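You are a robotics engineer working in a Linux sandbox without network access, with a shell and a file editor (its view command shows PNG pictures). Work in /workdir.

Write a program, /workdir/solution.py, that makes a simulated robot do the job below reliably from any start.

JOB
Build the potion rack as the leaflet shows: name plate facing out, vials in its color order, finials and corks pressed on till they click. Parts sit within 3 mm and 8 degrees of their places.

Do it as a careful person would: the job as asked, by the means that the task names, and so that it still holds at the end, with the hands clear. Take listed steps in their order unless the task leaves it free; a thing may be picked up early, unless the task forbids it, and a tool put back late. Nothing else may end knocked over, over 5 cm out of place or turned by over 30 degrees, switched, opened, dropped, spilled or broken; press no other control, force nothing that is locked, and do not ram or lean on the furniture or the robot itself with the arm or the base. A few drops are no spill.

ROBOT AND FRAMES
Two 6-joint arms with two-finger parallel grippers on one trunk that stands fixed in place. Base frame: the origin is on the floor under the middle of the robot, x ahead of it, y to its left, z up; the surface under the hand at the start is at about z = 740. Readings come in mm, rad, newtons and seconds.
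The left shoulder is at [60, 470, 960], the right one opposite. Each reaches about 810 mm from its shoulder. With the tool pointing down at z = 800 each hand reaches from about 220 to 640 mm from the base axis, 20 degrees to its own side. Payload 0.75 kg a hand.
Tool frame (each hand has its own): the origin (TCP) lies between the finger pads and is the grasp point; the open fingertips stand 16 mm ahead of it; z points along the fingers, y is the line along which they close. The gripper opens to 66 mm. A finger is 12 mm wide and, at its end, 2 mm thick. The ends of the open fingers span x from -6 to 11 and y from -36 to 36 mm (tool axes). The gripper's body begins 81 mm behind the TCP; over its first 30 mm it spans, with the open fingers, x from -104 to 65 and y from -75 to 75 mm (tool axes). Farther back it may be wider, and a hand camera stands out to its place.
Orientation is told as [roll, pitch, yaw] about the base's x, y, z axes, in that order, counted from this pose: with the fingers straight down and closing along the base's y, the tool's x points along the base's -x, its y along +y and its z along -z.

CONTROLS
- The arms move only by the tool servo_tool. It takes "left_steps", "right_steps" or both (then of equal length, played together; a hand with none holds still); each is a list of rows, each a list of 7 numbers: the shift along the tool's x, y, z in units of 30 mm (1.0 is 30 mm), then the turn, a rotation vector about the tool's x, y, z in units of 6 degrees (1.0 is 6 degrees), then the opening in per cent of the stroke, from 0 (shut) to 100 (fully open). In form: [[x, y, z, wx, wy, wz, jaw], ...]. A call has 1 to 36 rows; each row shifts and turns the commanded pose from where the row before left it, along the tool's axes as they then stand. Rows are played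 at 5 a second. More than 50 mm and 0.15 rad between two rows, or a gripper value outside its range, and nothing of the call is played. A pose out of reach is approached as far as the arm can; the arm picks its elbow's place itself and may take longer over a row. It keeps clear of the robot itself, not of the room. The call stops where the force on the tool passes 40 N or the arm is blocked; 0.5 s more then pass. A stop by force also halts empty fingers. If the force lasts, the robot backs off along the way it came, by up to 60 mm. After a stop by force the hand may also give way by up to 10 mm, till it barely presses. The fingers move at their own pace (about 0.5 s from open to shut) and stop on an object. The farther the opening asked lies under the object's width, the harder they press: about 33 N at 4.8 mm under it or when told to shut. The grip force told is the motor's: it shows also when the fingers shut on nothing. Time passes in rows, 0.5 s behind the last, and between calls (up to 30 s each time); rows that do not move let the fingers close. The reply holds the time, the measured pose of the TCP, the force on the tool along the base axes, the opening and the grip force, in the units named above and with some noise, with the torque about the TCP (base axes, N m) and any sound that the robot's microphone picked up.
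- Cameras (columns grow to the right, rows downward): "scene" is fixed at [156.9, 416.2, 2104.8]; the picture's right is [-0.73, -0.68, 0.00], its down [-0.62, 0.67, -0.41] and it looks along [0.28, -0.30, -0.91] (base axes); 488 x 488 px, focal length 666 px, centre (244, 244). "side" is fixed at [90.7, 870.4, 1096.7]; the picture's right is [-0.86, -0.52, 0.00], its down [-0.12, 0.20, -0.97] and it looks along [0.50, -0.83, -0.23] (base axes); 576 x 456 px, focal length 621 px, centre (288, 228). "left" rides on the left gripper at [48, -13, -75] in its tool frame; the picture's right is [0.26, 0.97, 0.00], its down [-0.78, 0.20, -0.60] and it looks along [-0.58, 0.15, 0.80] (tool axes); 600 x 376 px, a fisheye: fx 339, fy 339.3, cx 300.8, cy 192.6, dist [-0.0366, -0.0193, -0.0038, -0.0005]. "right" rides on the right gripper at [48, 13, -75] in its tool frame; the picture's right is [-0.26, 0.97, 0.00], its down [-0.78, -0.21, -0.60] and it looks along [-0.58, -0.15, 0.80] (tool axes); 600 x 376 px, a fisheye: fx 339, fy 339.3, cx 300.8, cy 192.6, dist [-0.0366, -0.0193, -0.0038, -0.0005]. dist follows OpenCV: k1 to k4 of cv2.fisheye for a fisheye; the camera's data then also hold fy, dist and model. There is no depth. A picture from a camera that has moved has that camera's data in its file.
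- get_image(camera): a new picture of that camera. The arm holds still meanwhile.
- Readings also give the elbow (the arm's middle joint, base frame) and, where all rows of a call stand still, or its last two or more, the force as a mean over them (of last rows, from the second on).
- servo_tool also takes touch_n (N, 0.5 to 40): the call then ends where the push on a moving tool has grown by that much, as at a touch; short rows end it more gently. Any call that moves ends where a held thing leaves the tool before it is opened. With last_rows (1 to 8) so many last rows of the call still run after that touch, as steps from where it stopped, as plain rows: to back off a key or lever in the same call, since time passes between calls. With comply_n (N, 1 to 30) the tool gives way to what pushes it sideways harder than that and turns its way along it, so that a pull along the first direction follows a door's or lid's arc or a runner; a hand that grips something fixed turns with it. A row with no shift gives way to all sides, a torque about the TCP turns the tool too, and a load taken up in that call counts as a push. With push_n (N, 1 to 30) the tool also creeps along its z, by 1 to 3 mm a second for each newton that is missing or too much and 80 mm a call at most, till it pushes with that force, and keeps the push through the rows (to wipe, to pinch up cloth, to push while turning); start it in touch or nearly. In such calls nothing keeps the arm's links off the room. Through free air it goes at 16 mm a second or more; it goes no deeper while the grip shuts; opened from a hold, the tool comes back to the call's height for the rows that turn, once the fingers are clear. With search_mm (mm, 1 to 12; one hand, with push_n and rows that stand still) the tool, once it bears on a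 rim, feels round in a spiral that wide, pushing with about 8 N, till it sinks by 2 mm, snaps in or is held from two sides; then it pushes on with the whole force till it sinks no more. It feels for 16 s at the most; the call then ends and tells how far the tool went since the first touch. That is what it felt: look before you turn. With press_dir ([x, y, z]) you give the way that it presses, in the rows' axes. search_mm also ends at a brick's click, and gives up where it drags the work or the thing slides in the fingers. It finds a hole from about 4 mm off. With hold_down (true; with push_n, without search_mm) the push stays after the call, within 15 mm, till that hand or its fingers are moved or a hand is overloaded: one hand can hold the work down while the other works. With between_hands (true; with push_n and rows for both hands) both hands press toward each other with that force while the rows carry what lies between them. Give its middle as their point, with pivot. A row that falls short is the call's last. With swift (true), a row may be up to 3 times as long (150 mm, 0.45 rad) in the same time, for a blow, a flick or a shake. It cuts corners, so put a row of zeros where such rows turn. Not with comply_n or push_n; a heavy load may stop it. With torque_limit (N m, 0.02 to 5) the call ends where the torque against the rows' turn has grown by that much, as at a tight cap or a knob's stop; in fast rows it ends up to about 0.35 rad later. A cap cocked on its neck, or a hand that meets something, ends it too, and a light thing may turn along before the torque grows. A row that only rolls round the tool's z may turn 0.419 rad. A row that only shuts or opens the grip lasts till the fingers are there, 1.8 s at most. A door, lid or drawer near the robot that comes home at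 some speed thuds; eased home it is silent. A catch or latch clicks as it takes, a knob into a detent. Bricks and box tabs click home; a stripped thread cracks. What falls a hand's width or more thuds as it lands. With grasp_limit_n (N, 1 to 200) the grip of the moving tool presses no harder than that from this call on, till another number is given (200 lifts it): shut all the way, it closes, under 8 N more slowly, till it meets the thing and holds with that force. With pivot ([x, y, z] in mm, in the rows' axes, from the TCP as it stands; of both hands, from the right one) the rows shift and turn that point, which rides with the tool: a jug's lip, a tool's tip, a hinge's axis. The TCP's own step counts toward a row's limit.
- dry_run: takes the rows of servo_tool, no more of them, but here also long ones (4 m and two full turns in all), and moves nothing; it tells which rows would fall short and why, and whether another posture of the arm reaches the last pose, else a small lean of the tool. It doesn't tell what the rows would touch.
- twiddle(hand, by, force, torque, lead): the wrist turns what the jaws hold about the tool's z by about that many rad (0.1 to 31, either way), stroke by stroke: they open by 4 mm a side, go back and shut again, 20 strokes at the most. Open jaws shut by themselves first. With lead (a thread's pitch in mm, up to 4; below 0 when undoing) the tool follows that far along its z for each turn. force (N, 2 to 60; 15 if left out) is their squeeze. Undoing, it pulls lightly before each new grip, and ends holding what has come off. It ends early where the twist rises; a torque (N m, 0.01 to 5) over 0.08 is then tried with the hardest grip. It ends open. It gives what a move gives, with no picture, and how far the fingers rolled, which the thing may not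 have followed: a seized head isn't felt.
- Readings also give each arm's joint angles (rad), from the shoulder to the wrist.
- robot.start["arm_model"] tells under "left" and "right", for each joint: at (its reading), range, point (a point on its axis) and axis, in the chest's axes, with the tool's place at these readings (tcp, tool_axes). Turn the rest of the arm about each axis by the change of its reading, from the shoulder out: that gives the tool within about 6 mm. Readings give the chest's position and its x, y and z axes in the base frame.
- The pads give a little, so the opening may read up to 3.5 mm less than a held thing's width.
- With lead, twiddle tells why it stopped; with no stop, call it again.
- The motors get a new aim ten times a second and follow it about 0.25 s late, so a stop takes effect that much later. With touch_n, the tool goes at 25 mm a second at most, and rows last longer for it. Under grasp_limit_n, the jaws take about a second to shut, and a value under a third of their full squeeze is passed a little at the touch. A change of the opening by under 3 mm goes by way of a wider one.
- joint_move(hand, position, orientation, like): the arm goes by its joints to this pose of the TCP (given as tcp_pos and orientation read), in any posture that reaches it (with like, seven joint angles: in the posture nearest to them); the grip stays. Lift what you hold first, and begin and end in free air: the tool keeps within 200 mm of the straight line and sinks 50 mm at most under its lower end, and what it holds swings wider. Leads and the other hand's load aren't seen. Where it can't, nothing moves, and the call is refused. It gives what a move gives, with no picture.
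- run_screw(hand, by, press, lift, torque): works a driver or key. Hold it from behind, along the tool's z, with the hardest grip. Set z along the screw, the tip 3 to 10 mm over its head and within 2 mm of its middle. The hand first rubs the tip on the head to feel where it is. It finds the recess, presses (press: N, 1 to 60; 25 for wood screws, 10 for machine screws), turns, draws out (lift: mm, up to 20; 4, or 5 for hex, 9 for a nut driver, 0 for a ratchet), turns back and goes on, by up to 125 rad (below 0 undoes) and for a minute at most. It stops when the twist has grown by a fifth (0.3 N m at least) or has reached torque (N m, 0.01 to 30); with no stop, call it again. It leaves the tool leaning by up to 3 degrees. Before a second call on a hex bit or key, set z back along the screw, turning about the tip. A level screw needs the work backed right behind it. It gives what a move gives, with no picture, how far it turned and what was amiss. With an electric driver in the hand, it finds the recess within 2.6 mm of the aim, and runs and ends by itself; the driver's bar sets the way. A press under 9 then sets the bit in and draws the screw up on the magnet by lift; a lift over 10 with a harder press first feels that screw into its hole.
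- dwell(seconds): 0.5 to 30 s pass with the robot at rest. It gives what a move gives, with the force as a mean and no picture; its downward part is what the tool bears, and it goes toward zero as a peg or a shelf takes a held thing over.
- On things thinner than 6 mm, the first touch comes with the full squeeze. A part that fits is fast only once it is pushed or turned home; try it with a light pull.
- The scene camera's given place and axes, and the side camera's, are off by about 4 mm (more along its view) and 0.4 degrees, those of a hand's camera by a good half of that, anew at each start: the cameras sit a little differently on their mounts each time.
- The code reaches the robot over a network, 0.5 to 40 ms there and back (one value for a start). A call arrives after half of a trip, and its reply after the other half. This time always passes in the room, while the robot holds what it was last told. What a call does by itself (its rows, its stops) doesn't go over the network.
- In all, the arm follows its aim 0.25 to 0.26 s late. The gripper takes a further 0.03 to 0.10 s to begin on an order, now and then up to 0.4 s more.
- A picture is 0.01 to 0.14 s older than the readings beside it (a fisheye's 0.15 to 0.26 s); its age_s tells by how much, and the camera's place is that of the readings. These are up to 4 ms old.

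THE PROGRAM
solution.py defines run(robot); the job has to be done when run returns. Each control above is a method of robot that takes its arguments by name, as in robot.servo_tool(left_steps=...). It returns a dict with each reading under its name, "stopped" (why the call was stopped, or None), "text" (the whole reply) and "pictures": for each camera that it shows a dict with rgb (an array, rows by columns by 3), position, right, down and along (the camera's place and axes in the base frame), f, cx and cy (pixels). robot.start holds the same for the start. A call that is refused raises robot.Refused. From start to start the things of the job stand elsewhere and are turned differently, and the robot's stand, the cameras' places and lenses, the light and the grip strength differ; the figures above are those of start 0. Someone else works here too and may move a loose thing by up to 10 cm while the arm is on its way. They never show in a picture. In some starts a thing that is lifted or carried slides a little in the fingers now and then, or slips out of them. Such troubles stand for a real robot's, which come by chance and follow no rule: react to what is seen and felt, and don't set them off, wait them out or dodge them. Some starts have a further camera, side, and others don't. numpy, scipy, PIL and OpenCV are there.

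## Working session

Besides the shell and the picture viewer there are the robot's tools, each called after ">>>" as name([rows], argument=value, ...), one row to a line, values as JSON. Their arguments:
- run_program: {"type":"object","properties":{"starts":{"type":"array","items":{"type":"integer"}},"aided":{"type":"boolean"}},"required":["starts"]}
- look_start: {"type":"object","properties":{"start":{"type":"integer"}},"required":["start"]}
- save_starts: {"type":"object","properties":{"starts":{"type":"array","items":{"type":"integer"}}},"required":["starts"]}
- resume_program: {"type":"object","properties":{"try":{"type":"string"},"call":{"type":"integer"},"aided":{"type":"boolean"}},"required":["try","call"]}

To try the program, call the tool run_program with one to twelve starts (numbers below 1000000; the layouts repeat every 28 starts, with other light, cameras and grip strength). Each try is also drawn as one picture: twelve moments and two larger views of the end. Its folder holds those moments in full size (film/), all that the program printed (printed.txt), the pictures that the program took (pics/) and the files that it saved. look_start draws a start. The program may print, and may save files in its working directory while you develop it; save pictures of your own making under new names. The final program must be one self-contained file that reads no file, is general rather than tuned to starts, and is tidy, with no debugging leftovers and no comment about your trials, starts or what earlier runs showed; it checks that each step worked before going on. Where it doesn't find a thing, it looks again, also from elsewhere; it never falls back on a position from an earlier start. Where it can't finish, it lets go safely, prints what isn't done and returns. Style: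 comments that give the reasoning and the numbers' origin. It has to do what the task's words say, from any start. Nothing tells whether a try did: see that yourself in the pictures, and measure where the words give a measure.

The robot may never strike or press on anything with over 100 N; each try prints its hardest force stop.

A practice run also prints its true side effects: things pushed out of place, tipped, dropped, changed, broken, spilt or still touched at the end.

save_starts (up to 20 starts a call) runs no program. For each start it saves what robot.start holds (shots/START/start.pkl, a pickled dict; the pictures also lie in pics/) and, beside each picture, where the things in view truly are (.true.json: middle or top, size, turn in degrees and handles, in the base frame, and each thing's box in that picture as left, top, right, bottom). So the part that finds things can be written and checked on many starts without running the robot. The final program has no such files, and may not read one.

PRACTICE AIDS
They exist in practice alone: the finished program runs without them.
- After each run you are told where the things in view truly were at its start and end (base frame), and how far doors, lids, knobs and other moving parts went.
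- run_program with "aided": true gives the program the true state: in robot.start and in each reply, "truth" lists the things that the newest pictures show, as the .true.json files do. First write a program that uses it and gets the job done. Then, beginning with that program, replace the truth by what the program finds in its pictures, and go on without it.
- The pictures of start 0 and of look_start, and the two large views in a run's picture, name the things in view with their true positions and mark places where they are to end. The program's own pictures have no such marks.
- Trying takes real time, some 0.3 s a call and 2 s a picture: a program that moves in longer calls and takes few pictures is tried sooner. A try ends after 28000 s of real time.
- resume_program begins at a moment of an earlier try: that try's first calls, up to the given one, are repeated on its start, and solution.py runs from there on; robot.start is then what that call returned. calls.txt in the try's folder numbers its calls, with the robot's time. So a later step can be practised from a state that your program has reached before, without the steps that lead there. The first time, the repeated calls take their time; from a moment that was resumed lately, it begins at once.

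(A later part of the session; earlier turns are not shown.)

```bash
cd /workdir && ls runs/029_start194/pics | tail -8; awk '$2>830' runs/029_start194/calls.txt | grep get_image | awk '{printf "%s:%s ", $1,$2}'; echo; cat tmp/mont.py | head -30; cat dev/hooks.py
```

```text
749_left.json
749_left.png
754_right.json
754_right.png
757_left.json
757_left.png
759_left.json
759_left.png
445:846.7 456:869.9 459:877.0 463:894.9 471:920.2 474:925.1 483:948.7 487:952.9 490:960.2 494:972.1 498:987.5 506:999.4 509:1005.0 512:1009.5 524:1026.6 527:1030.1 530:1033.5 535:1039.9 538:1043.1 540:1044.6 545:1051.0 547:1052.3 549:1053.7 557:1072.7 562:1078.6 565:1084.5 567:1085.8 572:1092.1 574:1093.4 576:1094.7 581:1101.5 583:1102.8 585:1104.2 590:1110.7 592:1111.9 594:1113.3 599:1120.0 601:1121.2 603:1122.6 610:1143.2 616:1150.0 618:1151.3 620:1152.7 625:1159.1 627:1160.4 629:1161.8 634:1168.5 636:1169.8 638:1171.3 643:1178.1 645:1179.5 647:1180.9 652:1187.5 654:1188.9 656:1190.4 661:1197.3 663:1198.7 665:1200.2 670:1206.9 673:1209.7 675:1211.1 682:1232.0 686:1237.7 689:1242.8 692:1245.4 697:1252.9 700:1256.9 702:1258.4 
import sys,cv2,numpy as np
def mont(files,out,cols,scale=1.0,crop=None):
    ims=[]
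    for f in files:
        im=cv2.imread(f)
        if crop: im=im[crop[1]:crop[3],crop[0]:crop[2]]
        im=cv2.resize(im,None,fx=scale,fy=scale,interpolation=cv2.INTER_CUBIC)
        ims.append(im)
    h=max(i.shape[0] for i in ims); w=max(i.shape[1] for i in ims)
    rows=(len(ims)+cols-1)//cols
    M=np.zeros((rows*h,cols*w,3),np.uint8)
    for k,i in enumerate(ims):
        M[k//cols*h:k//cols*h+i.shape[0],k%cols*w:k%cols*w+i.shape[1]]=i
    cv2.imwrite(out,M)
if __name__=='__main__':
    mont(sys.argv[4:],sys.argv[1],int(sys.argv[2]),float(sys.argv[3]))
# ---- dev hooks: logging, state dumps, resume
import pickle,time,os,traceback,sys
np.set_printoptions(precision=2,suppress=True,linewidth=200)
CFG=dict(steps=None,resume=None,stop=None); CFG.update(globals().get('DEV',{}))
class Spy:
    def __init__(s,robot,n=0): s.r=robot; s.start=robot.start; s.Refused=robot.Refused; s.n=n; s.real=0; s.t=0; s.truth=robot.start.get('truth')
    def __getattr__(s,name):
        if name.startswith('__'): raise AttributeError(name)
        def call(**k):
            t=time.time(); r=getattr(s.r,name)(**k); s.n+=1; s.real+=time.time()-t; s.t=r.get('t',s.t)
            if r.get('truth'): s.truth=r['truth']
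            x=[l for l in r['text'].split('\n') if l and not l.startswith(('left','right','chest','t:'))]
            if x and name!='get_image': note('TEXT',' | '.join(x)[:300])
            pickle.dump(dict(n=s.n,name=name,args=k,r={a:b for a,b in r.items() if a!='pictures'}),F['calls'])
            if name=='servo_tool' and 'cell' in F:
                for a in F['cell'].arms:
                    if a.side+'_steps' not in k and norm(np.subtract(r[a.side+'_tcp_pos'],a.read[:3,3]))>4: note('NUDGED',a.side,np.subtract(r[a.side+'_tcp_pos'],a.read[:3,3]))
            return r
        return call
F={}; ALL_STEPS=list(STEPS.values())
def fmt(a):
    if isinstance(a,np.ndarray) and a.shape==(6,): return '[%.1f %.1f %.1f | %.1f %.1f %.1f]'%(*a[:3],*a[3:]/DEG)
    if isinstance(a,(list,np.ndarray)) and np.shape(a)==(3,) and not isinstance(a[0],str): return '[%.1f %.1f %.1f]'%tuple(a)
    return '%.2f'%a if isinstance(a,float) else str(a)
def brief(t): return (t.kind,t.T)
def note(*a,fit=None):
    if 'log' not in F: return
    s=' '.join(map(fmt,a))
    if fit:
        s+=' fit#%d %s share %.2f n %d %s'%(F['nfit'],[getattr(v,'n',0) for v in fit.views],fit.share,fit.count,fmt(fit.step)); F['nfit']+=1
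        pickle.dump(dict(tag=a[0],views=[dict(n=v.n,side=v.side,T=v.T,own=[brief(t) for t in v.own],opening=v.opening) for v in fit.views],movers=[brief(t) for t in fit.movers],scenery=[brief(t) for t in fit.scenery if t not in FIXTURES and t not in BASKETS],openings=[b.opening for b in F['cell'].arms],pivot=fit.pivot,cov=fit.cov,step=fit.step),F['fits']); F['fits'].flush()
    if a[0]=='measure' and fit: s+=' in hand '+fmt((inverse(F['arm']().tool())@fit.moved[0].T)[:3,3])
    if a[0] in('is','left','confirm','gripped','set') and F['spy'].truth and F.get('kind'):
        c=F['cell']; p=F['part']() or fit and fit.movers[0].at(fit.M@fit.movers[0].T); O=-c.base[:3,3]; F['O']=np.array([np.round((O[0]-30)/50)*50+30,np.round((O[1]-35)/50)*50+35,0])
        if p:
            t=min([t for t in F['spy'].truth if p.kind in t['name']] or F['spy'].truth,key=lambda t:norm(np.array(t['centre'])-F['O']-p.centre)); s+=' | est-true %s tilt %d'%(fmt(p.centre-np.array(t['centre'])+F['O']),t['tilt'])
    print('%4d %5.0f %s'%(F['spy'].n,F['spy'].t,s),file=F['log'],flush=True)
_look=Arm.look
def look(self,rack,scenery):
    before=self.tool(); R0=rack.T; v=_look(self,rack,scenery); a,b=v.fits; v.n=F['spy'].n; v.side=self.side; v.opening=self.opening
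    d=difference(self.tool(),before)
    if not v.sure or norm(d[:3])>2.5 or norm(rack.T[:3,3]-R0[:3,3])>1 or any(f.count>40 and f.share<.7 for f in v.fits): note('  look',self.side,'board %.2f n %d rack %.2f n %d'%(a.share,a.count,b.share,b.count),d,'slid',rack.T[:3,3]-R0[:3,3])
    pickle.dump(dict(n=v.n,side=v.side,T=v.T,own=[brief(t) for t in v.own],opening=v.opening,errors=self.errors,q=self.q,share=a.share,count=a.count,rshare=b.share,rcount=b.count,rack=rack.T),F['views']); F['views'].flush()
    return v
Arm.look=look
def tilt_of(T): return '%s h%d t%d'%(fmt(T[:3,3]),np.arctan2(T[1,2],T[0,2])/DEG,np.arccos(-T[2,2])/DEG)
def dump(cell):
    arms=[{k:(brief(v) if k=='load' and v else v) for k,v in a.__dict__.items() if k not in('robot','reply','other','leg')} for a in cell.arms]
    pickle.dump(dict(n=F['spy'].n,base=cell.base,shunned=cell.shunned,arms=arms,leaflet=[t.T for t in cell.furniture if t.kind=='leaflet'],rack=(cell.rack.T,cell.rack.doubt,[brief(t) for t in cell.rack.built]),**{k:[brief(t) for t in getattr(cell,k)] for k in('loose','lost')}),F['states']); F['states'].flush()
def unpickle(f):
    f=open(f,'rb')
    while True:
        try: yield pickle.load(f)
        except (EOFError,pickle.UnpicklingError): return
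def restore(st,robot=None):
    K={**ROUND,'rail':RAIL,'plate':PLATE}; cell=Cell.__new__(Cell); cell.robot=robot; cell.base=st['base']; cell.arms=[]; cell.shunned=st.get('shunned',[]); cell.surveys=1
    for d in st['arms']:
        a=Arm.__new__(Arm); a.__dict__.update(d); a.robot=robot; a.load=d['load'] and K[d['load'][0]].at(d['load'][1]); cell.arms.append(a)
    for a in cell.arms:
        if not hasattr(a,'gains'): a.gains=np.ones(3)
        if not hasattr(a,'offset'):
            m=np.array((47.7,-12.6*a.sign,-74.9)); d=a.nominal_mount[:3,3]-m; a.offset=FINGERS_DOWN@d; a.nominal_mount=shifted(a.nominal_mount,-d); a.errors[9:12]+=d; a.sounds=[]
            a.doubt[:9,:9]+=np.diag([(.2*DEG)**2]*6+[4]*3)
    cell.arms[0].other,cell.arms[1].other=cell.arms[::-1]
    cell.furniture=[*BASKETS,TRUNK.at(cell.base),*[LEAFLET.at(T) for T in st['leaflet']]]
    for k in('loose','lost'): setattr(cell,k,[K[kind].at(T) if T[2,3] else K[kind] for kind,T in st[k]])
    cell.rack=Rack(); cell.rack.T,cell.rack.doubt,b=st['rack']; cell.rack.built=[[s.part for S in ALL_STEPS for s in S if s.part.kind==kind and norm(s.part.T[:3,3]-T[:3,3])<8][0] for kind,T in b]
    return cell
_next_leg=next_leg
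def next_leg(cell,seats):
    dump(cell); t=time.process_time()
    if CFG['stop'] and CFG['stop'](cell): raise SystemExit
    try: leg=_next_leg(cell,seats)
    except Setback: note('== NO PLAN',*[x for p in cell.lost for x in(p.kind,p.centre,p.axis)]); raise
    F['arm']=lambda:leg.arm; F['kind']=leg.part.kind; F['part']=lambda: leg.arm.held if leg.arm.load else None
    note('== PLAN',leg.part.kind,leg.part.centre,'tilt %d'%(angle_between(leg.part.axis,UP)/DEG),leg.arm.side,'cost %.1f'%leg.cost,'pick',tilt_of(leg.pick),'put',tilt_of(leg.put),'SEAT' if leg.site.seat else 'spot','%.1fs'%(time.process_time()-t))
    return leg
_recover=recover
def trouble(e):
    note('!! SETBACK',e); F['setbacks']=F.get('setbacks',0)+1
    if F['setbacks']>CFG.get('setbacks',3): raise SystemExit
def recover(cell):
    _recover(cell); note('   recovered; lost',[t.kind for t in cell.lost])
_Cell=Cell.__init__
def init(self,*a): _Cell(self,*a); F['cell']=self
Cell.__init__=init
_run=run
def run(robot):
    t0=time.time(); r=CFG['resume']
    F.update(log=open('log.txt','w'),nfit=0,spy=Spy(robot,r[1] if r else 0),**{k:open(k+'.pkl','wb') for k in('fits','views','states','calls')})
    if CFG['steps']:
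        for k in list(STEPS):
            if not any(w in k for w in CFG['steps']): del STEPS[k]
    try:
        if r:
            F['cell']=cell=restore([s for s in unpickle(f'/workdir/runs/{r[0]}/states.pkl') if s['n']==r[1]][0],F['spy'])
            for a in cell.arms: a.note(robot.start)
            cell.arms[0].sounds=cell.arms[1].sounds; build(cell); free_hands(cell)
            for arm in cell.arms: cell.park(arm)
        else: _run(F['spy'])
    except SystemExit: print('exit')
    except Exception: traceback.print_exc(file=sys.stdout)
    finally:
        if 'cell' in F: dump(F['cell']); print('built',len(F['cell'].rack.built),end=' ')
        print('calls',F['spy'].n,'sim %d real %d (robot %d) cpu %d'%(F['spy'].t,time.time()-t0,F['spy'].real,time.process_time()))
        for f in F.values():
            if hasattr(type(f),'close'): f.close()
```

```bash
cd /workdir && cat src/40_arm.py
```

```text
# ---------------------------------------------------------------------------------------------
# An arm. Its joints: turn about the upright, shoulder, elbow, forearm roll, wrist bend, wrist roll.
# ---------------------------------------------------------------------------------------------

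# Link lengths from robot.start['arm_model']; the upper arm is cranked by 60 mm.
UPPER_ARM, CRANK, FOREARM, HAND = np.hypot(300, 60), np.arctan2(60, 300), 300.0, 199.7
# The joint ranges less a reserve for corrections. They also keep the elbow and the wrist from
# coming straight, where a small move of the tool takes a large move of the joints.
LOWEST = np.array([-2.0, -1.2, 0.38, -2.6, 0.22, -2.9])
HIGHEST = np.array([2.0, 1.21, 2.75, 2.6, 2.05, 2.9])
FINGERS_DOWN = np.diag([-1.0, 1.0, -1.0])
FULL_OPENING = 66.0


def links(q):
    """The elbow, the wrist and the tool's pose, from the shoulder."""
    q = np.moveaxis(q, -1, 0)
    plane = rot_z(q[0])
    elbow = (plane @ rot_y(q[1] + CRANK))[..., 2] * UPPER_ARM
    forearm = plane @ rot_y(q[1] + q[2])
    wrist = elbow + forearm[..., 2] * FOREARM
    R = forearm @ rot_z(q[3]) @ rot_y(q[4]) @ rot_z(q[5])
    return elbow, wrist, pose(wrist + R[..., 2] * HAND, R)


def joints_for(T, elbow=CRANK):
    """The joints that give the tool this pose; where it is out of reach, the elbow is as straight as allowed."""
    wrist = T[..., :3, 3] - T[..., :3, 2] * HAND
    turn = np.arctan2(wrist[..., 1], wrist[..., 0])
    bend = np.arccos(np.clip((norm(wrist) ** 2 - UPPER_ARM ** 2 - FOREARM ** 2) / (2 * UPPER_ARM * FOREARM), -1, 1))
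    bend = np.maximum(bend, elbow - CRANK)
    lean = (np.arctan2(norm(wrist[..., :2]), wrist[..., 2])
            - np.arctan2(FOREARM * np.sin(bend), UPPER_ARM + FOREARM * np.cos(bend)))
    M = (rot_z(turn) @ rot_y(lean + bend)).swapaxes(-1, -2) @ T[..., :3, :3]
    return np.stack([turn, lean - CRANK, bend + CRANK, np.arctan2(M[..., 1, 2], M[..., 0, 2]),
                     np.arccos(np.clip(M[..., 2, 2], -1, 1)), np.arctan2(M[..., 2, 1], -M[..., 2, 0])], -1)


def reserve(q):
    """How far the joints are inside their ranges."""
    return np.minimum(q - LOWEST, HIGHEST - q).min(-1)


def pointing(heading, tilt):
    """The tool's axes with the fingers tilted from straight down towards a heading, the camera behind them."""
    return rot_z(heading) @ rot_y(-tilt) @ FINGERS_DOWN


def lead(q, direction):
    """How far the command stands ahead of a joint that has just moved in that direction (+1, -1).

    Measured on slow ramps. Friction and sag grow with the load, so with the reach of the wrist.
    """
    far = (norm(links(q)[1][:2]) - 390) / 170
    forward = np.array([0.1, 0.5 - 0.35 * max(far, -0.3), 0.4 + 0.15 * far, 0.15, 0.15, 0.2])
    backward = np.array([0.1, 0.9 + 0.85 * max(far, -0.7), 0.4 - 0.2 * far, 0.15, 0.15, 0.2])
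    return DEG * ((forward - backward) + direction * (forward + backward)) / 2


# A joint at rest breaks free this much beyond its lead, and then jumps by about as much.
STICK = DEG * np.array([0.15, 0.3, 0.3, 0.3, 0.3, 0.3])
# N mm for each rad that the command lies beyond a blocked joint; measured by pushing on the board.
STIFFNESS = 1000 * np.array([90, 310, 360, 70, 68, 25])


class Setback(Exception):
    """Something went otherwise than planned, so that the step has to be taken up anew."""


def slopes_of(function, x):
    """How the pose that a function gives changes with each of its arguments."""
    here = function(x)
    return np.array([difference(function(x + 1e-5 * e), here) / 1e-5 for e in np.eye(len(x))]).T


class Arm:
    """Moves one arm, and learns from its camera where its tool truly is.

    The readings are off as if each joint had an offset and the shoulder stood elsewhere. `errors`
    holds these (6 and 3 numbers), the camera's error on its mount (6), what is left over in the
    present posture (6) and how far the rack has slid (6). A Kalman filter refines them with each
    picture of the board.
    """
    MOUNT, LEFT_OVER, SLIDE = slice(9, 15), slice(15, 21), slice(21, 27)
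    LEFT_OVER_SPREAD = spread(0.6, 0.2 * DEG)
    JOINTS_SPREAD = np.diag(np.r_[[2.2 * DEG] * 6, 10, 10, 6, [0] * 18] ** 2)      # before the first picture
    SHOVE_SPREAD = np.diag(np.r_[[0] * 21, 8, 8, 0, 0, 0, 3 * DEG] ** 2)           # when something has hit the rack

    def __init__(self, robot, side):
        self.robot, self.side, self.base, self.other = robot, side, np.eye(4), None
        self.sign = 1 if side == 'left' else -1
        self.shoulder = np.add(robot.start['chest position'], robot.start['arm_model'][side]['point'][1])
        self.note(robot.start)
        self.aim, self.jaw, self.sounds = self.q.copy(), self.opening, []
        self.load = self.leg = None     # what it holds, and where that is to go
        camera = View(robot.start['pictures'][side]).T
        self.nominal_mount = pose((47.7, -12.6 * self.sign, -74.9), self.read[:3, :3].T @ camera[:3, :3])
        # The camera's place is reckoned from the same joints as the tool's, but with an offset of its own.
        self.offset = (camera - self.read @ self.nominal_mount)[:3, 3]
        self.errors = np.zeros(27)
        self.doubt = self.JOINTS_SPREAD.copy()
        self.doubt[self.MOUNT, self.MOUNT] = spread(2.5, 0.3 * DEG)
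        self.doubt[self.LEFT_OVER, self.LEFT_OVER] = self.LEFT_OVER_SPREAD
        self.looked_from, self.gains = self.q, np.ones(3)

    def note(self, reply):
        R = Rotation.from_euler('xyz', reply[self.side + '_orientation']).as_matrix() @ FINGERS_DOWN
        self.read = pose(reply[self.side + '_tcp_pos'], R)
        self.q = joints_for(shifted(self.read, -self.shoulder))
        self.opening, self.reply = reply[self.side + '_width'], reply

    @property
    def snapped(self):
        """Whether the load was heard to snap on, and not to pop off again."""
        return self.sounds[-1:] in (['snap'], ['click'])

    # Where things truly are

    def tool(self, q=None, errors=None):
        """The tool's true pose in the world at the joint readings q."""
        q, e = self.q if q is None else q, self.errors if errors is None else errors
        return self.base @ shifted(links(q + e[:6])[2], self.shoulder + e[6:9]) @ motion(e[self.LEFT_OVER], 0 * UP)

    def joints(self, T, elbow=0.0):
        """The joint readings at which the tool truly has the pose T, with the elbow's at least `elbow`."""
        e = self.errors
        T = inverse(self.base) @ T @ inverse(motion(e[self.LEFT_OVER], 0 * UP))
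        return joints_for(shifted(T, -self.shoulder - e[6:9]), elbow + e[2]) - e[:6]

    def limbs(self, q):
        """Shoulder, elbow and wrist in the world."""
        elbow, wrist, _ = links(q + self.errors[:6])
        return apply(self.base, self.shoulder + np.stack([0 * elbow, elbow, wrist], -2))

    @property
    def held(self):
        """The load where it is in the world; `load` itself has its pose in the tool's frame."""
        return self.load.at(self.tool() @ self.load.T)

    @property
    def things(self):
        """The arm as it stands, with its load."""
        bones = [LIMB.at(pose(a, turn_onto(UP, unit(b - a)))) for a, b in itertools.pairwise(self.limbs(self.q))]
        return [hand(round(self.opening)).at(self.tool()), *bones] + ([self.held] if self.load else [])

    def mount(self, errors):
        return motion(errors[self.MOUNT], self.nominal_mount[:3, 3]) @ self.nominal_mount

    def learn(self, camera, view, movers, scenery, usual=0.0, wider=None):
        """Fit things of known pose in the view, and correct the errors that `camera` depends on.

        If less than the `usual` share of their edges is found, the errors may be larger than was
        thought: a search with `wider` more doubt then counts if it is clearly better."""
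        J = slopes_of(camera, self.errors)

        def fitted(doubt):
            cov = J @ doubt @ J.T
            return Fit([view], movers, scenery, view.eye, (cov + cov.T) / 2)

        fit = fitted(self.doubt)
        if fit.share < usual and fit.count > 130 * fit.share:
            again = fitted(self.doubt + wider)
            if again.count > 1.15 * fit.count + 15 and again.share > usual - 0.05:
                note('  RESTART', self.side, len(movers), fit.share, fit.count, again.share, again.count, again.step)    #dev
                fit, self.doubt = again, self.doubt + wider
        fit.good = fit.share > 0.5 and fit.worth() > 22
        if fit.good:
            seen, before = inverse(fit.M) @ view.T, self.errors
            for _ in range(3):
                J = slopes_of(camera, self.errors)
                gain = self.doubt @ J.T @ np.linalg.inv(J @ self.doubt @ J.T)
                self.errors = before + gain @ (difference(seen, camera(self.errors)) + J @ (self.errors - before))
            # Half of the information only: the sizes of the things are a little off as well.
            self.doubt = np.linalg.solve(np.eye(27) + self.doubt @ J.T @ fit.info @ J / 2, self.doubt)
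        return fit

    def look(self, rack, scenery):
        """A picture from this hand, set right in the world by the fixtures and the rack that it shows."""
        # A picture is a quarter of a second old, and a far stretched arm swings on after its move.
        rested = self.robot.dwell(seconds=0.5)
        for arm in (self, self.other):
            arm.note(rested)
        view = View(self.robot.get_image(camera=self.side)['pictures'][self.side])
        q = joints_for(shifted(view.T @ inverse(self.nominal_mount), -self.shoulder - self.offset))
        fade = np.exp(-0.02 - norm(q - self.looked_from) / 0.4)
        keep = np.r_[np.ones(15), np.full(6, fade), np.zeros(6)]
        self.errors, self.doubt, self.looked_from = keep * self.errors, np.outer(keep, keep) * self.doubt, q
        self.doubt[self.LEFT_OVER, self.LEFT_OVER] += (1 - fade ** 2) * self.LEFT_OVER_SPREAD
        self.doubt[self.SLIDE, self.SLIDE] = rack.doubt

        def camera(errors):
            return self.tool(q, errors) @ self.mount(errors)

        def slide(errors):
            return motion(errors[self.SLIDE], rack.base.centre)

        def set_right():
            own = [fingers(self.opening)] + ([self.load] if self.load else [])
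            view.T, view.own = camera(self.errors), [t.at(self.tool(q) @ t.T) for t in own]

        set_right()
        view.balance([*FIXTURES, *rack.things, *scenery], self.gains)
        self.gains = view.gains
        # A right fit finds 80 to 99 % of the board's edges, and 55 to 95 % of the rack's.
        board = self.learn(camera, view, FIXTURES, [*rack.things, *scenery], 0.75, 2 * self.JOINTS_SPREAD)
        set_right()
        sharp, others = rack.things[:5], rack.things[5:]        # up to the rail, the parts have long, sharp edges
        frame = self.learn(lambda errors: inverse(slide(errors)) @ camera(errors), view, sharp,
                           [*FIXTURES, *others, *scenery], 0.55, self.SHOVE_SPREAD)
        view.sure = board.good or frame.good
        view.fits = board, frame    #dev
        rack.T, rack.doubt = slide(self.errors) @ rack.T, self.doubt[self.SLIDE, self.SLIDE].copy()
        set_right()
        return view

    def learn_mount(self, view):
        """The fingers in the picture tell how the camera sits on the hand."""
        view = view.moved(self.mount(self.errors) @ inverse(view.T))
        view.own = []
        return self.learn(self.mount, view, [fingers(self.opening)], [])

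    # Moving

    def play(self, aims, jaw=None):
        """Send the commanded joints as rows."""
        self.jaw = self.jaw if jaw is None else jaw
        rows, ends = [], []
        for aim in aims:
            last = ends[-1] if ends else self.aim
            step = difference(links(aim)[2], links(last)[2])
            pieces = int(max(norm(step[:3]) / 42, norm(step[3:]) / 0.13)) + 1      # under the row limits
            for a, b in itertools.pairwise(np.linspace(last, aim, pieces + 1)):
                step = inverse(links(a)[2]) @ links(b)[2]
                rows.append([*(step[:3, 3] / 30).tolist(), *(rot_vector(step[:3, :3]) / (6 * DEG)).tolist(),
                             float(np.clip(100 * self.jaw / FULL_OPENING, 0, 100))])
                ends.append(b)
        for first in range(0, len(rows), 36):
            try:
                self.note(self.robot.servo_tool(**{self.side + '_steps': rows[first:first + 36]}))
            except self.robot.Refused as refusal:
                raise Setback(f'a move of the {self.side} arm was refused: {refusal}') from None
            self.other.note(self.reply)         # a resting arm creeps, by a few mm in all
            self.sounds += re.findall(r'\b(?:snap|click|pop)\b', self.reply['text'])
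            self.aim = ends[first:first + 36][-1]
            if self.reply['stopped']:
                self.aim = self.q.copy()        # a stop puts the command on the reading
                raise Setback(f"the {self.side} arm stopped: {self.reply['stopped']}")

    def follow(self, path, jaw=None, speed=36.0):
        """Go through a path of joint readings, at up to `speed` mm a row, easing in and out."""
        path, start = np.array([self.q, *path]), self.q
        steps = np.array([difference(links(b)[2], links(a)[2]) for a, b in itertools.pairwise(path)])
        turns = np.maximum(norm(steps[:, 3:]), 0.7 * abs(np.diff(path, axis=0)).max(1))
        length = np.r_[0, np.cumsum(np.maximum(norm(steps[:, :3]), 300 * turns) / speed + 1e-9)]
        count = int(length[-1] + 2.5)
        pace = np.minimum(np.minimum(np.arange(count) + 0.7, np.arange(count)[::-1] + 0.4), 2)
        at = np.cumsum(pace) / pace.sum() * length[-1]
        targets = np.array([np.interp(at, length, column) for column in path.T]).T
        # A joint that is to move gets its lead at once, so that all start together.
        ahead, aims = self.aim - self.q, []
        coming = np.r_[targets[1:], targets[-1:]] - np.r_[[self.q], targets[:-1]]
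        for q, change in zip(targets, coming):
            ahead = np.where(abs(change) > 0.05 * DEG, lead(q, np.sign(change)), ahead)
            aims.append(q + ahead)
        self.play(aims + aims[-1:], jaw)
        self.find_aim(self.q - start)

    def find_aim(self, moved):
        """The command can't be read, but in free air it lies within the friction of the reading."""
        ahead = np.clip(self.aim - self.q, lead(self.q, -1) - STICK, lead(self.q, 1) + STICK)
        self.aim = self.q + np.where(abs(moved) > DEG, (ahead + lead(self.q, np.sign(moved))) / 2, ahead)

    def line(self, T, start=None):
        """The joints along the straight way to the pose T."""
        start = self.tool() if start is None else start
        step = difference(T, start)
        count = int(max(norm(step[:3]) / 8, norm(step[3:]) / 0.05)) + 1
        return [self.joints(motion(step * k / count, start[:3, 3]) @ start) for k in range(1, count + 1)]

    def slopes(self, point):
        """How a point of the tool shifts and turns with each joint."""
        return slopes_of(lambda q: self.tool(q) @ pose(point), self.q)

    def settle(self, T, point, within, slant=UP, tries=6):
        """Trim the pose till a point of the tool is `within` (3 mm, 3 degrees) of its place, or of
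        the slanting line through it.

        Each joint that moves adds a jump of its own, so the fewest and finest joints are used.
        """
        weigh = np.diag(1 / np.multiply(within, (1, 1, 1, DEG, DEG, DEG)))
        weigh[:2, 2] = -slant[:2] / slant[2] / within[:2]
        for _ in range(tries):
            off = difference(T @ pose(point), self.tool() @ pose(point))
            miss = weigh @ off
            # Friction leaves 5 mm, and a long move may sag by 9; beyond that the hand is blocked.
            if abs(miss).max() < 1 or norm(off[:3]) > (14 if off[2] > 0 else 8):
                break
            J = weigh @ self.slopes(point)
            best, change = miss @ miss, None
            for used in itertools.islice(itertools.product((0, 1), repeat=6), 1, None):
                step = np.linalg.lstsq(J * used, miss, rcond=1e-6)[0]
                step = np.sign(step) * np.maximum(abs(step), 0.8 * STICK) * used
                cost = norm(miss - J @ step) ** 2 + norm(norm(J.T) * used * STICK / 2.5) ** 2
                if cost < best:
                    best, change = cost, step
            if change is None:
                break
            # Small steps need the full breakaway lead for a moment.
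            aim = np.where(change != 0, self.q + change + lead(self.q, np.sign(change)), self.aim)
            aim = np.where(change * (aim - self.aim) > 0, aim, self.aim + change / 2)
            start = self.q
            self.play([aim, aim])
            self.find_aim(self.q - start)

    def feel(self, point, stations):
        """Move a point of the tool through stations (mm aside, mm down, rows), aside by the first
        joint alone and down by the shoulder alone. The other joints stay stuck, and the shoulder
        only ever goes down: so friction, worth 10 N either way, never adds to the push."""
        J, aims, last = self.slopes(point), [], np.zeros(2)
        for *station, rows in stations:
            turns = np.array(station) / (norm(J[:3, 0]), -J[2, 1])
            ahead = lead(self.q, np.r_[np.sign(turns[0] - last[0]), np.ones(5)])[:2]
            aims += [np.r_[self.q[:2] + ahead + turn, self.aim[2:]] for turn in np.linspace(last, turns, rows + 1)[1:]]
            last = turns
        self.play(aims)

    def press(self, T, point, force):
        """Press a point of the tool straight down, at the pose T. Each joint gets the command that
        its share of the load calls for; a command that is merely lower would push outwards as well."""
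        q, give = self.joints(T), -force * self.slopes(point)[2] / STIFFNESS
        aim = q + give + lead(q, np.clip(give / (0.3 * DEG), -1, 1))
        self.play([(self.aim + aim) / 2, aim, aim])

    def relax(self):
        """Take the push off, so that the hand doesn't jump when it lets go."""
        self.play([self.q + lead(self.q, 0)] * 2)

    def grip(self, jaw):
        self.play([self.aim], jaw)
```

```bash
cd /workdir && ls runs/029_start194/pics/*.png | tail -66 | xargs -n1 basename | tr '\n' ' '; f=$(ls runs/029_start194/pics/*.png | tail -66 | head -24); python3 tmp/mont.py tmp/a.png 4 0.66 $f
```

```text
509_left.png 514_left.png 522_left.png 525_right.png 535_right.png 539_right.png 542_right.png 546_left.png 550_right.png 559_right.png 562_left.png 565_left.png 577_right.png 580_left.png 583_left.png 588_right.png 591_left.png 593_left.png 599_right.png 601_left.png 603_left.png 611_right.png 616_right.png 619_left.png 621_left.png 626_right.png 628_left.png 630_left.png 635_right.png 637_left.png 639_left.png 645_right.png 647_left.png 649_left.png 654_right.png 656_left.png 658_left.png 665_right.png 671_right.png 673_left.png 675_left.png 680_right.png 682_left.png 684_left.png 690_right.png 692_left.png 694_left.png 699_right.png 701_left.png 703_left.png 708_right.png 710_left.png 712_left.png 717_right.png 719_left.png 721_left.png 726_right.png 729_left.png 731_left.png 739_right.png 743_right.png 746_left.png 749_left.png 754_right.png 757_left.png 759_left.png 
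```

View /workdir/tmp/a.png

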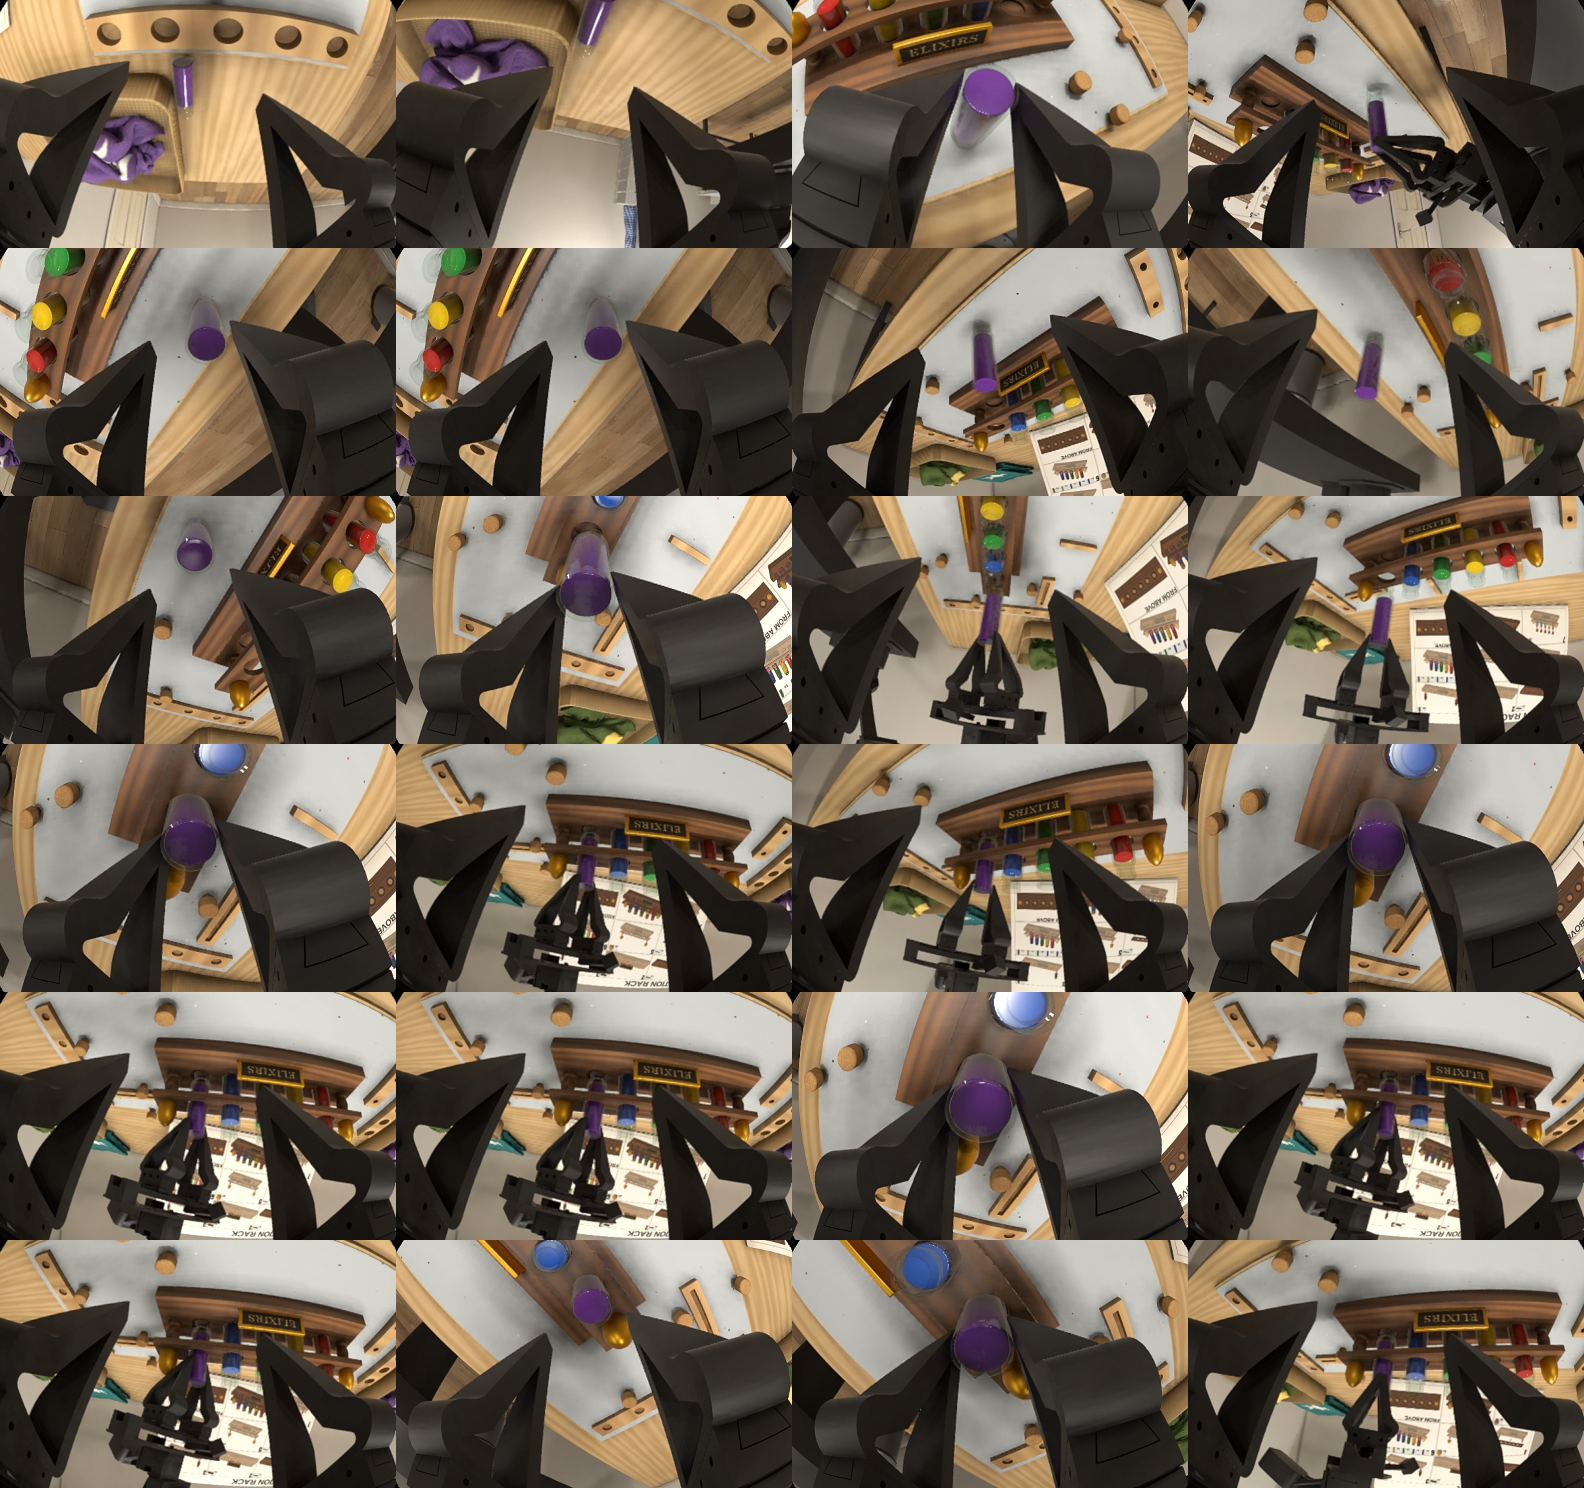

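```bash
cd /workdir && cat src/35_find.py | sed -n 1,215p; ls runs/029_start173/pics/*.png | wc -l; f=$(ls runs/029_start173/pics/*.png | sed -n '96,167p' | awk 'NR%3==1'); echo $f | xargs -n1 basename | tr '\n' ' '; python3 tmp/mont.py tmp/a.png 4 0.62 $f
```

```text
# ---------------------------------------------------------------------------------------------
# Finding loose parts by their colours
# ---------------------------------------------------------------------------------------------

class Colours:
    """A view at half its resolution, to weigh where it shows a material that nothing known explains."""

    def __init__(self, view):
        self.rgb = cv2.resize(view.rgb, None, fx=0.5, fy=0.5, interpolation=cv2.INTER_AREA)
        self.burnt = self.rgb > BURNT * view.gains
        self.rays = view.rays(np.indices(self.rgb.shape[:2])[::-1].reshape(2, -1).T * 2 + 0.5).astype(np.float32)
        self.eye, self.own, self.known = view.eye, view.own, {}

    def likelihood(self, material):
        if material not in self.known:
            self.known[material] = material.likelihood(self.rgb, self.burnt)
        return self.known[material]

    def drawn(self, thing):
        """The pixels that show a thing, how far it is there, and whether dark (a shaded side, a hole)."""
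        if thing not in self.known:
            depth, colour, _ = trace([thing], self.eye, self.rays)
            pixels = np.nonzero(np.isfinite(depth))[0]
            dark = (colour[pixels].sum(1) < 260) & isinstance(thing.looks[0], Block)
            self.known[thing] = pixels, depth[pixels].astype(np.float32), dark
        return self.known[thing]

    def evidence(self, material, things):
        """Per pixel: +1 for the material to -1 against it, and the distance to the known things."""
        materials = [CLUTTER, *(thing.material for thing in (*things, *self.own))]
        layers = np.zeros((3, len(self.rays)), np.float32) + np.float32([[5000], [0], [0]])
        for index, (pixels, depth, dark) in enumerate(map(self.drawn, (*things, *self.own)), 1):
            front = depth < layers[0, pixels]
            layers[:, pixels[front]] = depth[front], dark[front], np.full(front.sum(), index)
        depth, dark, which = layers.reshape(3, *self.rgb.shape[:2])
        which = which.astype(int)
        shown = {m: np.array([n is m for n in materials], np.float32)[which] for m in materials}
        shown[DARK_WOOD] = np.maximum(shown.get(DARK_WOOD, 0), dark)
        known = sum(cv2.dilate(where, np.ones((3, 3))) * self.likelihood(m) for m, where in shown.items())
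        other = sum(0.15 * self.likelihood(m) for m in (CLUTTER, *POTIONS.values()) if m is not material)
        own = self.likelihood(material)
        own, known, other = np.array([own, known, other]) / (own + known + other)
        # At a thing's border the colours mix; such pixels speak neither for it nor against it.
        value = own - known - other * (1 - cv2.dilate(own, np.ones((3, 3))))
        # The leaflet has the kit's own colours printed on it.
        return np.dstack([np.minimum(value, 1 - 0.8 * shown.get(PAPER, 0)), cv2.erode(depth, np.ones((2, 2)))])


@functools.cache
def outlines(shape, count=60):
    """For each 6 degrees between a lathe's axis and the eye: points that evenly cover its outline,
    with the eye towards +x, and that outline's area."""
    middle, size = shape.corners.mean(0), norm(np.ptp(shape.corners, axis=0))
    scatter = (np.outer(np.arange(4000), (0.754878, 0.569840)) % 1 - 0.5) * size
    points, areas = [], []
    for R in map(rot_y, np.arange(0, 181, 6) * DEG):
        eye = middle + 2000 * R[:, 2]
        rays = unit(middle + scatter @ R[:, :2].T - eye)
        depth = shape.hit(eye, rays, UP)[0]
        hits = np.nonzero(np.isfinite(depth))[0]
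        points.append(eye + rays[hits[:count]] * depth[hits[:count], None])
        areas.append(size ** 2 * len(hits) / len(rays))
    return np.array(points), np.array(areas)


def resting_height(part, centres, axes, middle, things):
    """The height of a round part's point `middle` when the part is let down onto the fixtures."""
    z, r = part.shapes[0].profile[1:-1].T
    rims = centres[..., None, :] + (z - middle[2])[:, None] * axes[..., None, :]
    return centres[..., 2] + (ground(rims, things) + r * norm(axes[..., None, :2]) - rims[..., 2]).max(-1)


class Hunt:
    """Looks for one kind of part in some views, in front of the known things."""

    def __init__(self, part, views, things):
        self.part, self.things = part, things
        self.views = [(view, view.colours.evidence(part.material, things)) for view in views]
        self.look = part.looks[0]
        self.middle = self.look.corners.mean(0)

    @staticmethod
    def weigh(view, evidence, points):
        """The evidence at these points, and its weight: none where hidden, less from afar."""
        pixels, distance = view.project(points), norm(points - view.eye)
        value, depth = np.moveaxis(interpolate(evidence, (pixels - 0.5) / 2), -1, 0)
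        return value, (view.inside(pixels) & (depth > distance - 8)) * np.minimum((250 / distance) ** 2, 1.5)

    def nearest_views(self, point, count=3):
        return [view for view, _ in sorted(self.views, key=lambda view: -self.weigh(*view, point[None])[1])[:count]]

    def support(self, centres, axes, views=None):
        """For each pose: the area (mm^2) that speaks for it less that against it, and the sum of both."""
        points, areas = outlines(self.look)
        total = np.zeros((2, len(centres)))
        for view, evidence in views or self.views:
            sight = unit(view.eye - centres)
            index = np.arccos(np.clip((sight * axes).sum(1), -1, 1)) / (6 * DEG)
            side = unit(np.cross(axes, sight) + 1e-9)
            frames = np.stack([np.cross(side, axes), side, axes], 1)
            value, weight = self.weigh(view, evidence,
                                       centres[:, None] + (points[np.rint(index).astype(int)] - self.middle) @ frames)
            total += np.interp(index, np.arange(len(areas)), areas) * (np.array([value, abs(value)]) * weight).mean(2)
        return total

    def agreement(self, thing):
        """From +1, where all that is seen of the thing has its colour, to -1; and how many views' worth is seen."""
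        gain, seen = self.support(apply(thing.T, [self.middle]), thing.axis[None])[:, 0]
        return gain / (seen + 1e-9), seen / outlines(self.look)[1].mean()

    def seeds(self, count, around=None, within=np.inf):
        """The most promising places: on the ground, for tall parts a little over it, or on top of the rack."""
        places = np.stack(np.meshgrid(np.arange(TABLE_EDGE, 300, 4), np.arange(-520, 521, 4), indexing='ij'), -1)
        floor = top = ground(places, self.things)
        for thing in (t for t in self.things if t.kind == 'rail' or t.kind in VIALS):
            z = np.full_like(floor, apply(thing.T, thing.corners)[:, 2].max())
            top = np.where((z > np.maximum(top, 800)) & (thing.distance(np.dstack([places, z])) < 3), z, top)
        scores, layers = [], [np.dstack([places, z]) for z in (floor + 12, floor + max(12, self.middle[2]), top + 12)]
        for points in layers:
            value, weight = np.moveaxis([self.weigh(*view, points) for view in self.views], 1, 0)
            scores.append(cv2.GaussianBlur((value * weight).sum(0) / (weight.sum(0) + 0.4), (0, 0), 1))
        score, points = np.max(scores, 0), np.choose(np.argmax(scores, 0)[..., None], layers)
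        score[norm(places - (0 if around is None else around[:2])) > within] = -1
        peaks = (score == cv2.dilate(score, np.ones((7, 7)))) & (score > 0)
        points = points[peaks][np.argsort(-score[peaks])]
        return points[np.min([thing.distance(points) for thing in self.things], 0) > 2][:count]

    def pose_near(self, seed):
        """The best pose near a place, with its score: chains of random steps climb from several guesses.
        The first chain stays upright and the second on its head."""
        rng, length = np.random.default_rng(0), np.ptp(self.look.corners[:, 2])
        views = sorted(self.views, key=lambda view: -self.weigh(*view, seed + 15 * np.eye(3))[1].sum())[:6]

        def score(centres, axes):
            """Lifts the poses out of the ground. One that floats counts for less: it has to lie on some part."""
            rest = resting_height(self.part, centres, axes, self.middle, self.things)
            centres[..., 2] = np.maximum(centres[..., 2], rest - 0.5)
            gain, seen = self.support(centres.reshape(-1, 3), axes.reshape(-1, 3), views).reshape(2, *rest.shape)
            # A slanting pose bends to the picture's flaws, so it has to be clearly better than a standing one.
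            # A cork is too short to lean on anything: it stands, or lies at 63 or 90 degrees.
            odd = (abs(axes[..., 2]) < 1) & (abs(axes[..., 2] - 0.2) > 0.5) & (self.part.kind == 'cork')
            floats = np.clip(centres[..., 2] - rest - 1, 0, 6)
            return gain - seen * (0.04 * floats + 0.06 * (axes[..., 2] < 1) + 0.15 * odd)

        axes = unit(rng.standard_normal((400, 3)) * (1, 1, 0.6))
        centres = seed + axes * rng.uniform(-0.4, 0.4, (400, 1)) * length + rng.normal(0, 2.5, (400, 3))
        centres[::2, 2] = TABLE_Z
        best = np.argsort(-score(centres, axes))[:5]
        centres, axes = np.vstack([seed, seed, centres[best]]), np.vstack([UP, -UP, axes[best]])
        for turn, size in enumerate(np.geomspace(4, 0.4, 12)):
            noise = rng.standard_normal((2, len(axes), 24, 3)) * size * np.linspace(0, 1.3, 24)[:, None]
            trials, leans = centres[:, None] + noise[0], unit(axes[:, None] + noise[1] * 2.5 / length)
            trials[:2, :, 2], leans[:2] = TABLE_Z, np.array([[UP], [-UP]])
            scores = score(trials, leans)
            pick = np.arange(len(axes)), scores.argmax(1)
            centres, axes, scores = trials[pick], leans[pick], scores[pick]
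            if turn == 4:       # the worst free chain goes on from the best one, end for end
                worst, top = 2 + scores[2:].argmin(), 2 + scores[2:].argmax()
                centres[worst], axes[worst] = centres[top], -axes[top]
        scores[1] += 0.05 * abs(scores[1]) if self.part.kind == 'cork' else -np.inf
        k = scores.argmax()
        R = turn_onto(UP, axes[k])
        thing = self.part.at(pose(centres[k] + 0.5 * (k < 2) * UP - R @ self.middle, R))
        return scores[k], self.neck_up(thing) if thing.kind in POTIONS and k > 1 else thing

    def neck_up(self, vial):
        """The potion looks the same from both ends. The clear neck is the end that is higher, that
        isn't inside something else, and that shows greener (by 5 %) than what lies round it."""
        other = vial.at(vial.T @ pose(2 * self.middle, rot_y(np.pi)))
        votes = []
        for thing in (vial, other):
            line, sums = apply(thing.T, np.outer(np.r_[72:87:2, 94, 97, 100], UP)), np.zeros(2)
            for view, evidence in self.views:
                side = np.cross(thing.axis, unit(view.eye - line[0]))
                points = line[:, None] + np.outer((-19, -16, -7, -3, 3, 7, 16, 19), unit(side))
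                warmth = tint(view.sample(view.project(points)))[..., 0]
                # To the left, to the right and beyond: one of these may well be something else.
                around = np.median([np.median(w) for w in (warmth[:8, :2], warmth[:8, 6:], warmth[8:, 2:6])])
                greener = np.clip((around - np.median(warmth[:8, 2:6])) / 0.05, 0, 1)
                sums += self.weigh(view, evidence, points[:8])[1].min() * norm(side) * np.array([greener - 0.5, 1])
            room = min(t.distance(line[:8]).min() for t in self.things)
            votes.append(4 * sums[0] / (sums[1] + 0.5) + 6 * thing.axis[2] + 0.4 * min(room - 5, 0))
        return (vial, other)[np.argmax(votes)]


def sharpened(thing, views, things):
    """The thing with its pose fitted to the edges in the views; one that stands stays standing."""
    stands = abs(thing.axis[2]) > 0.9999
    fit = Fit(views, [thing], things, thing.centre,
              spread((1.5, 1.5, 0), 0) if stands else spread(1.2, 1.5 / thing.radius))
    return fit.moved[0] if fit.share > 0.4 else thing


def find_parts(wanted, views, things, around=None, within=np.inf):
    """As many of the wanted round parts as the views clearly show, besides the known things."""
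    found = []
    for part, count in collections.Counter(wanted).items():
        hunt = Hunt(part, views, [*things, *found])
        guesses = sorted(map(hunt.pose_near, hunt.seeds(count + 2, around, within)), key=lambda guess: -guess[0])
        for _, thing in guesses:
            # What is taken explains its pixels, so that they can't count for a second guess.
            agreement, seen = hunt.agreement(thing)
            apart = all(t.distance(thing.centre) > 3 for t in hunt.things)
            if count and apart and agreement > 0.2 and seen > 0.5:
                found.append(sharpened(thing, hunt.nearest_views(thing.centre), hunt.things))
                hunt, count = Hunt(part, views, [*things, *found]), count - 1
    return found


def level_guess(hunt, seeds):
    """The level pose near one of the seeds in which the plate or the rail covers most of its colour."""
    part, rng = hunt.part, np.random.default_rng(0)
    shell = part.shapes[0].shell(7)
196
482_left.png 498_right.png 508_left.png 521_right.png 531_left.png 541_left.png 555_left.png 565_left.png 579_left.png 592_right.png 601_left.png 614_left.png 625_right.png 635_left.png 649_left.png 659_right.png 668_left.png 682_left.png 703_right.png 718_left.png 741_left.png 760_right.png 774_left.png 788_left.png 
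```

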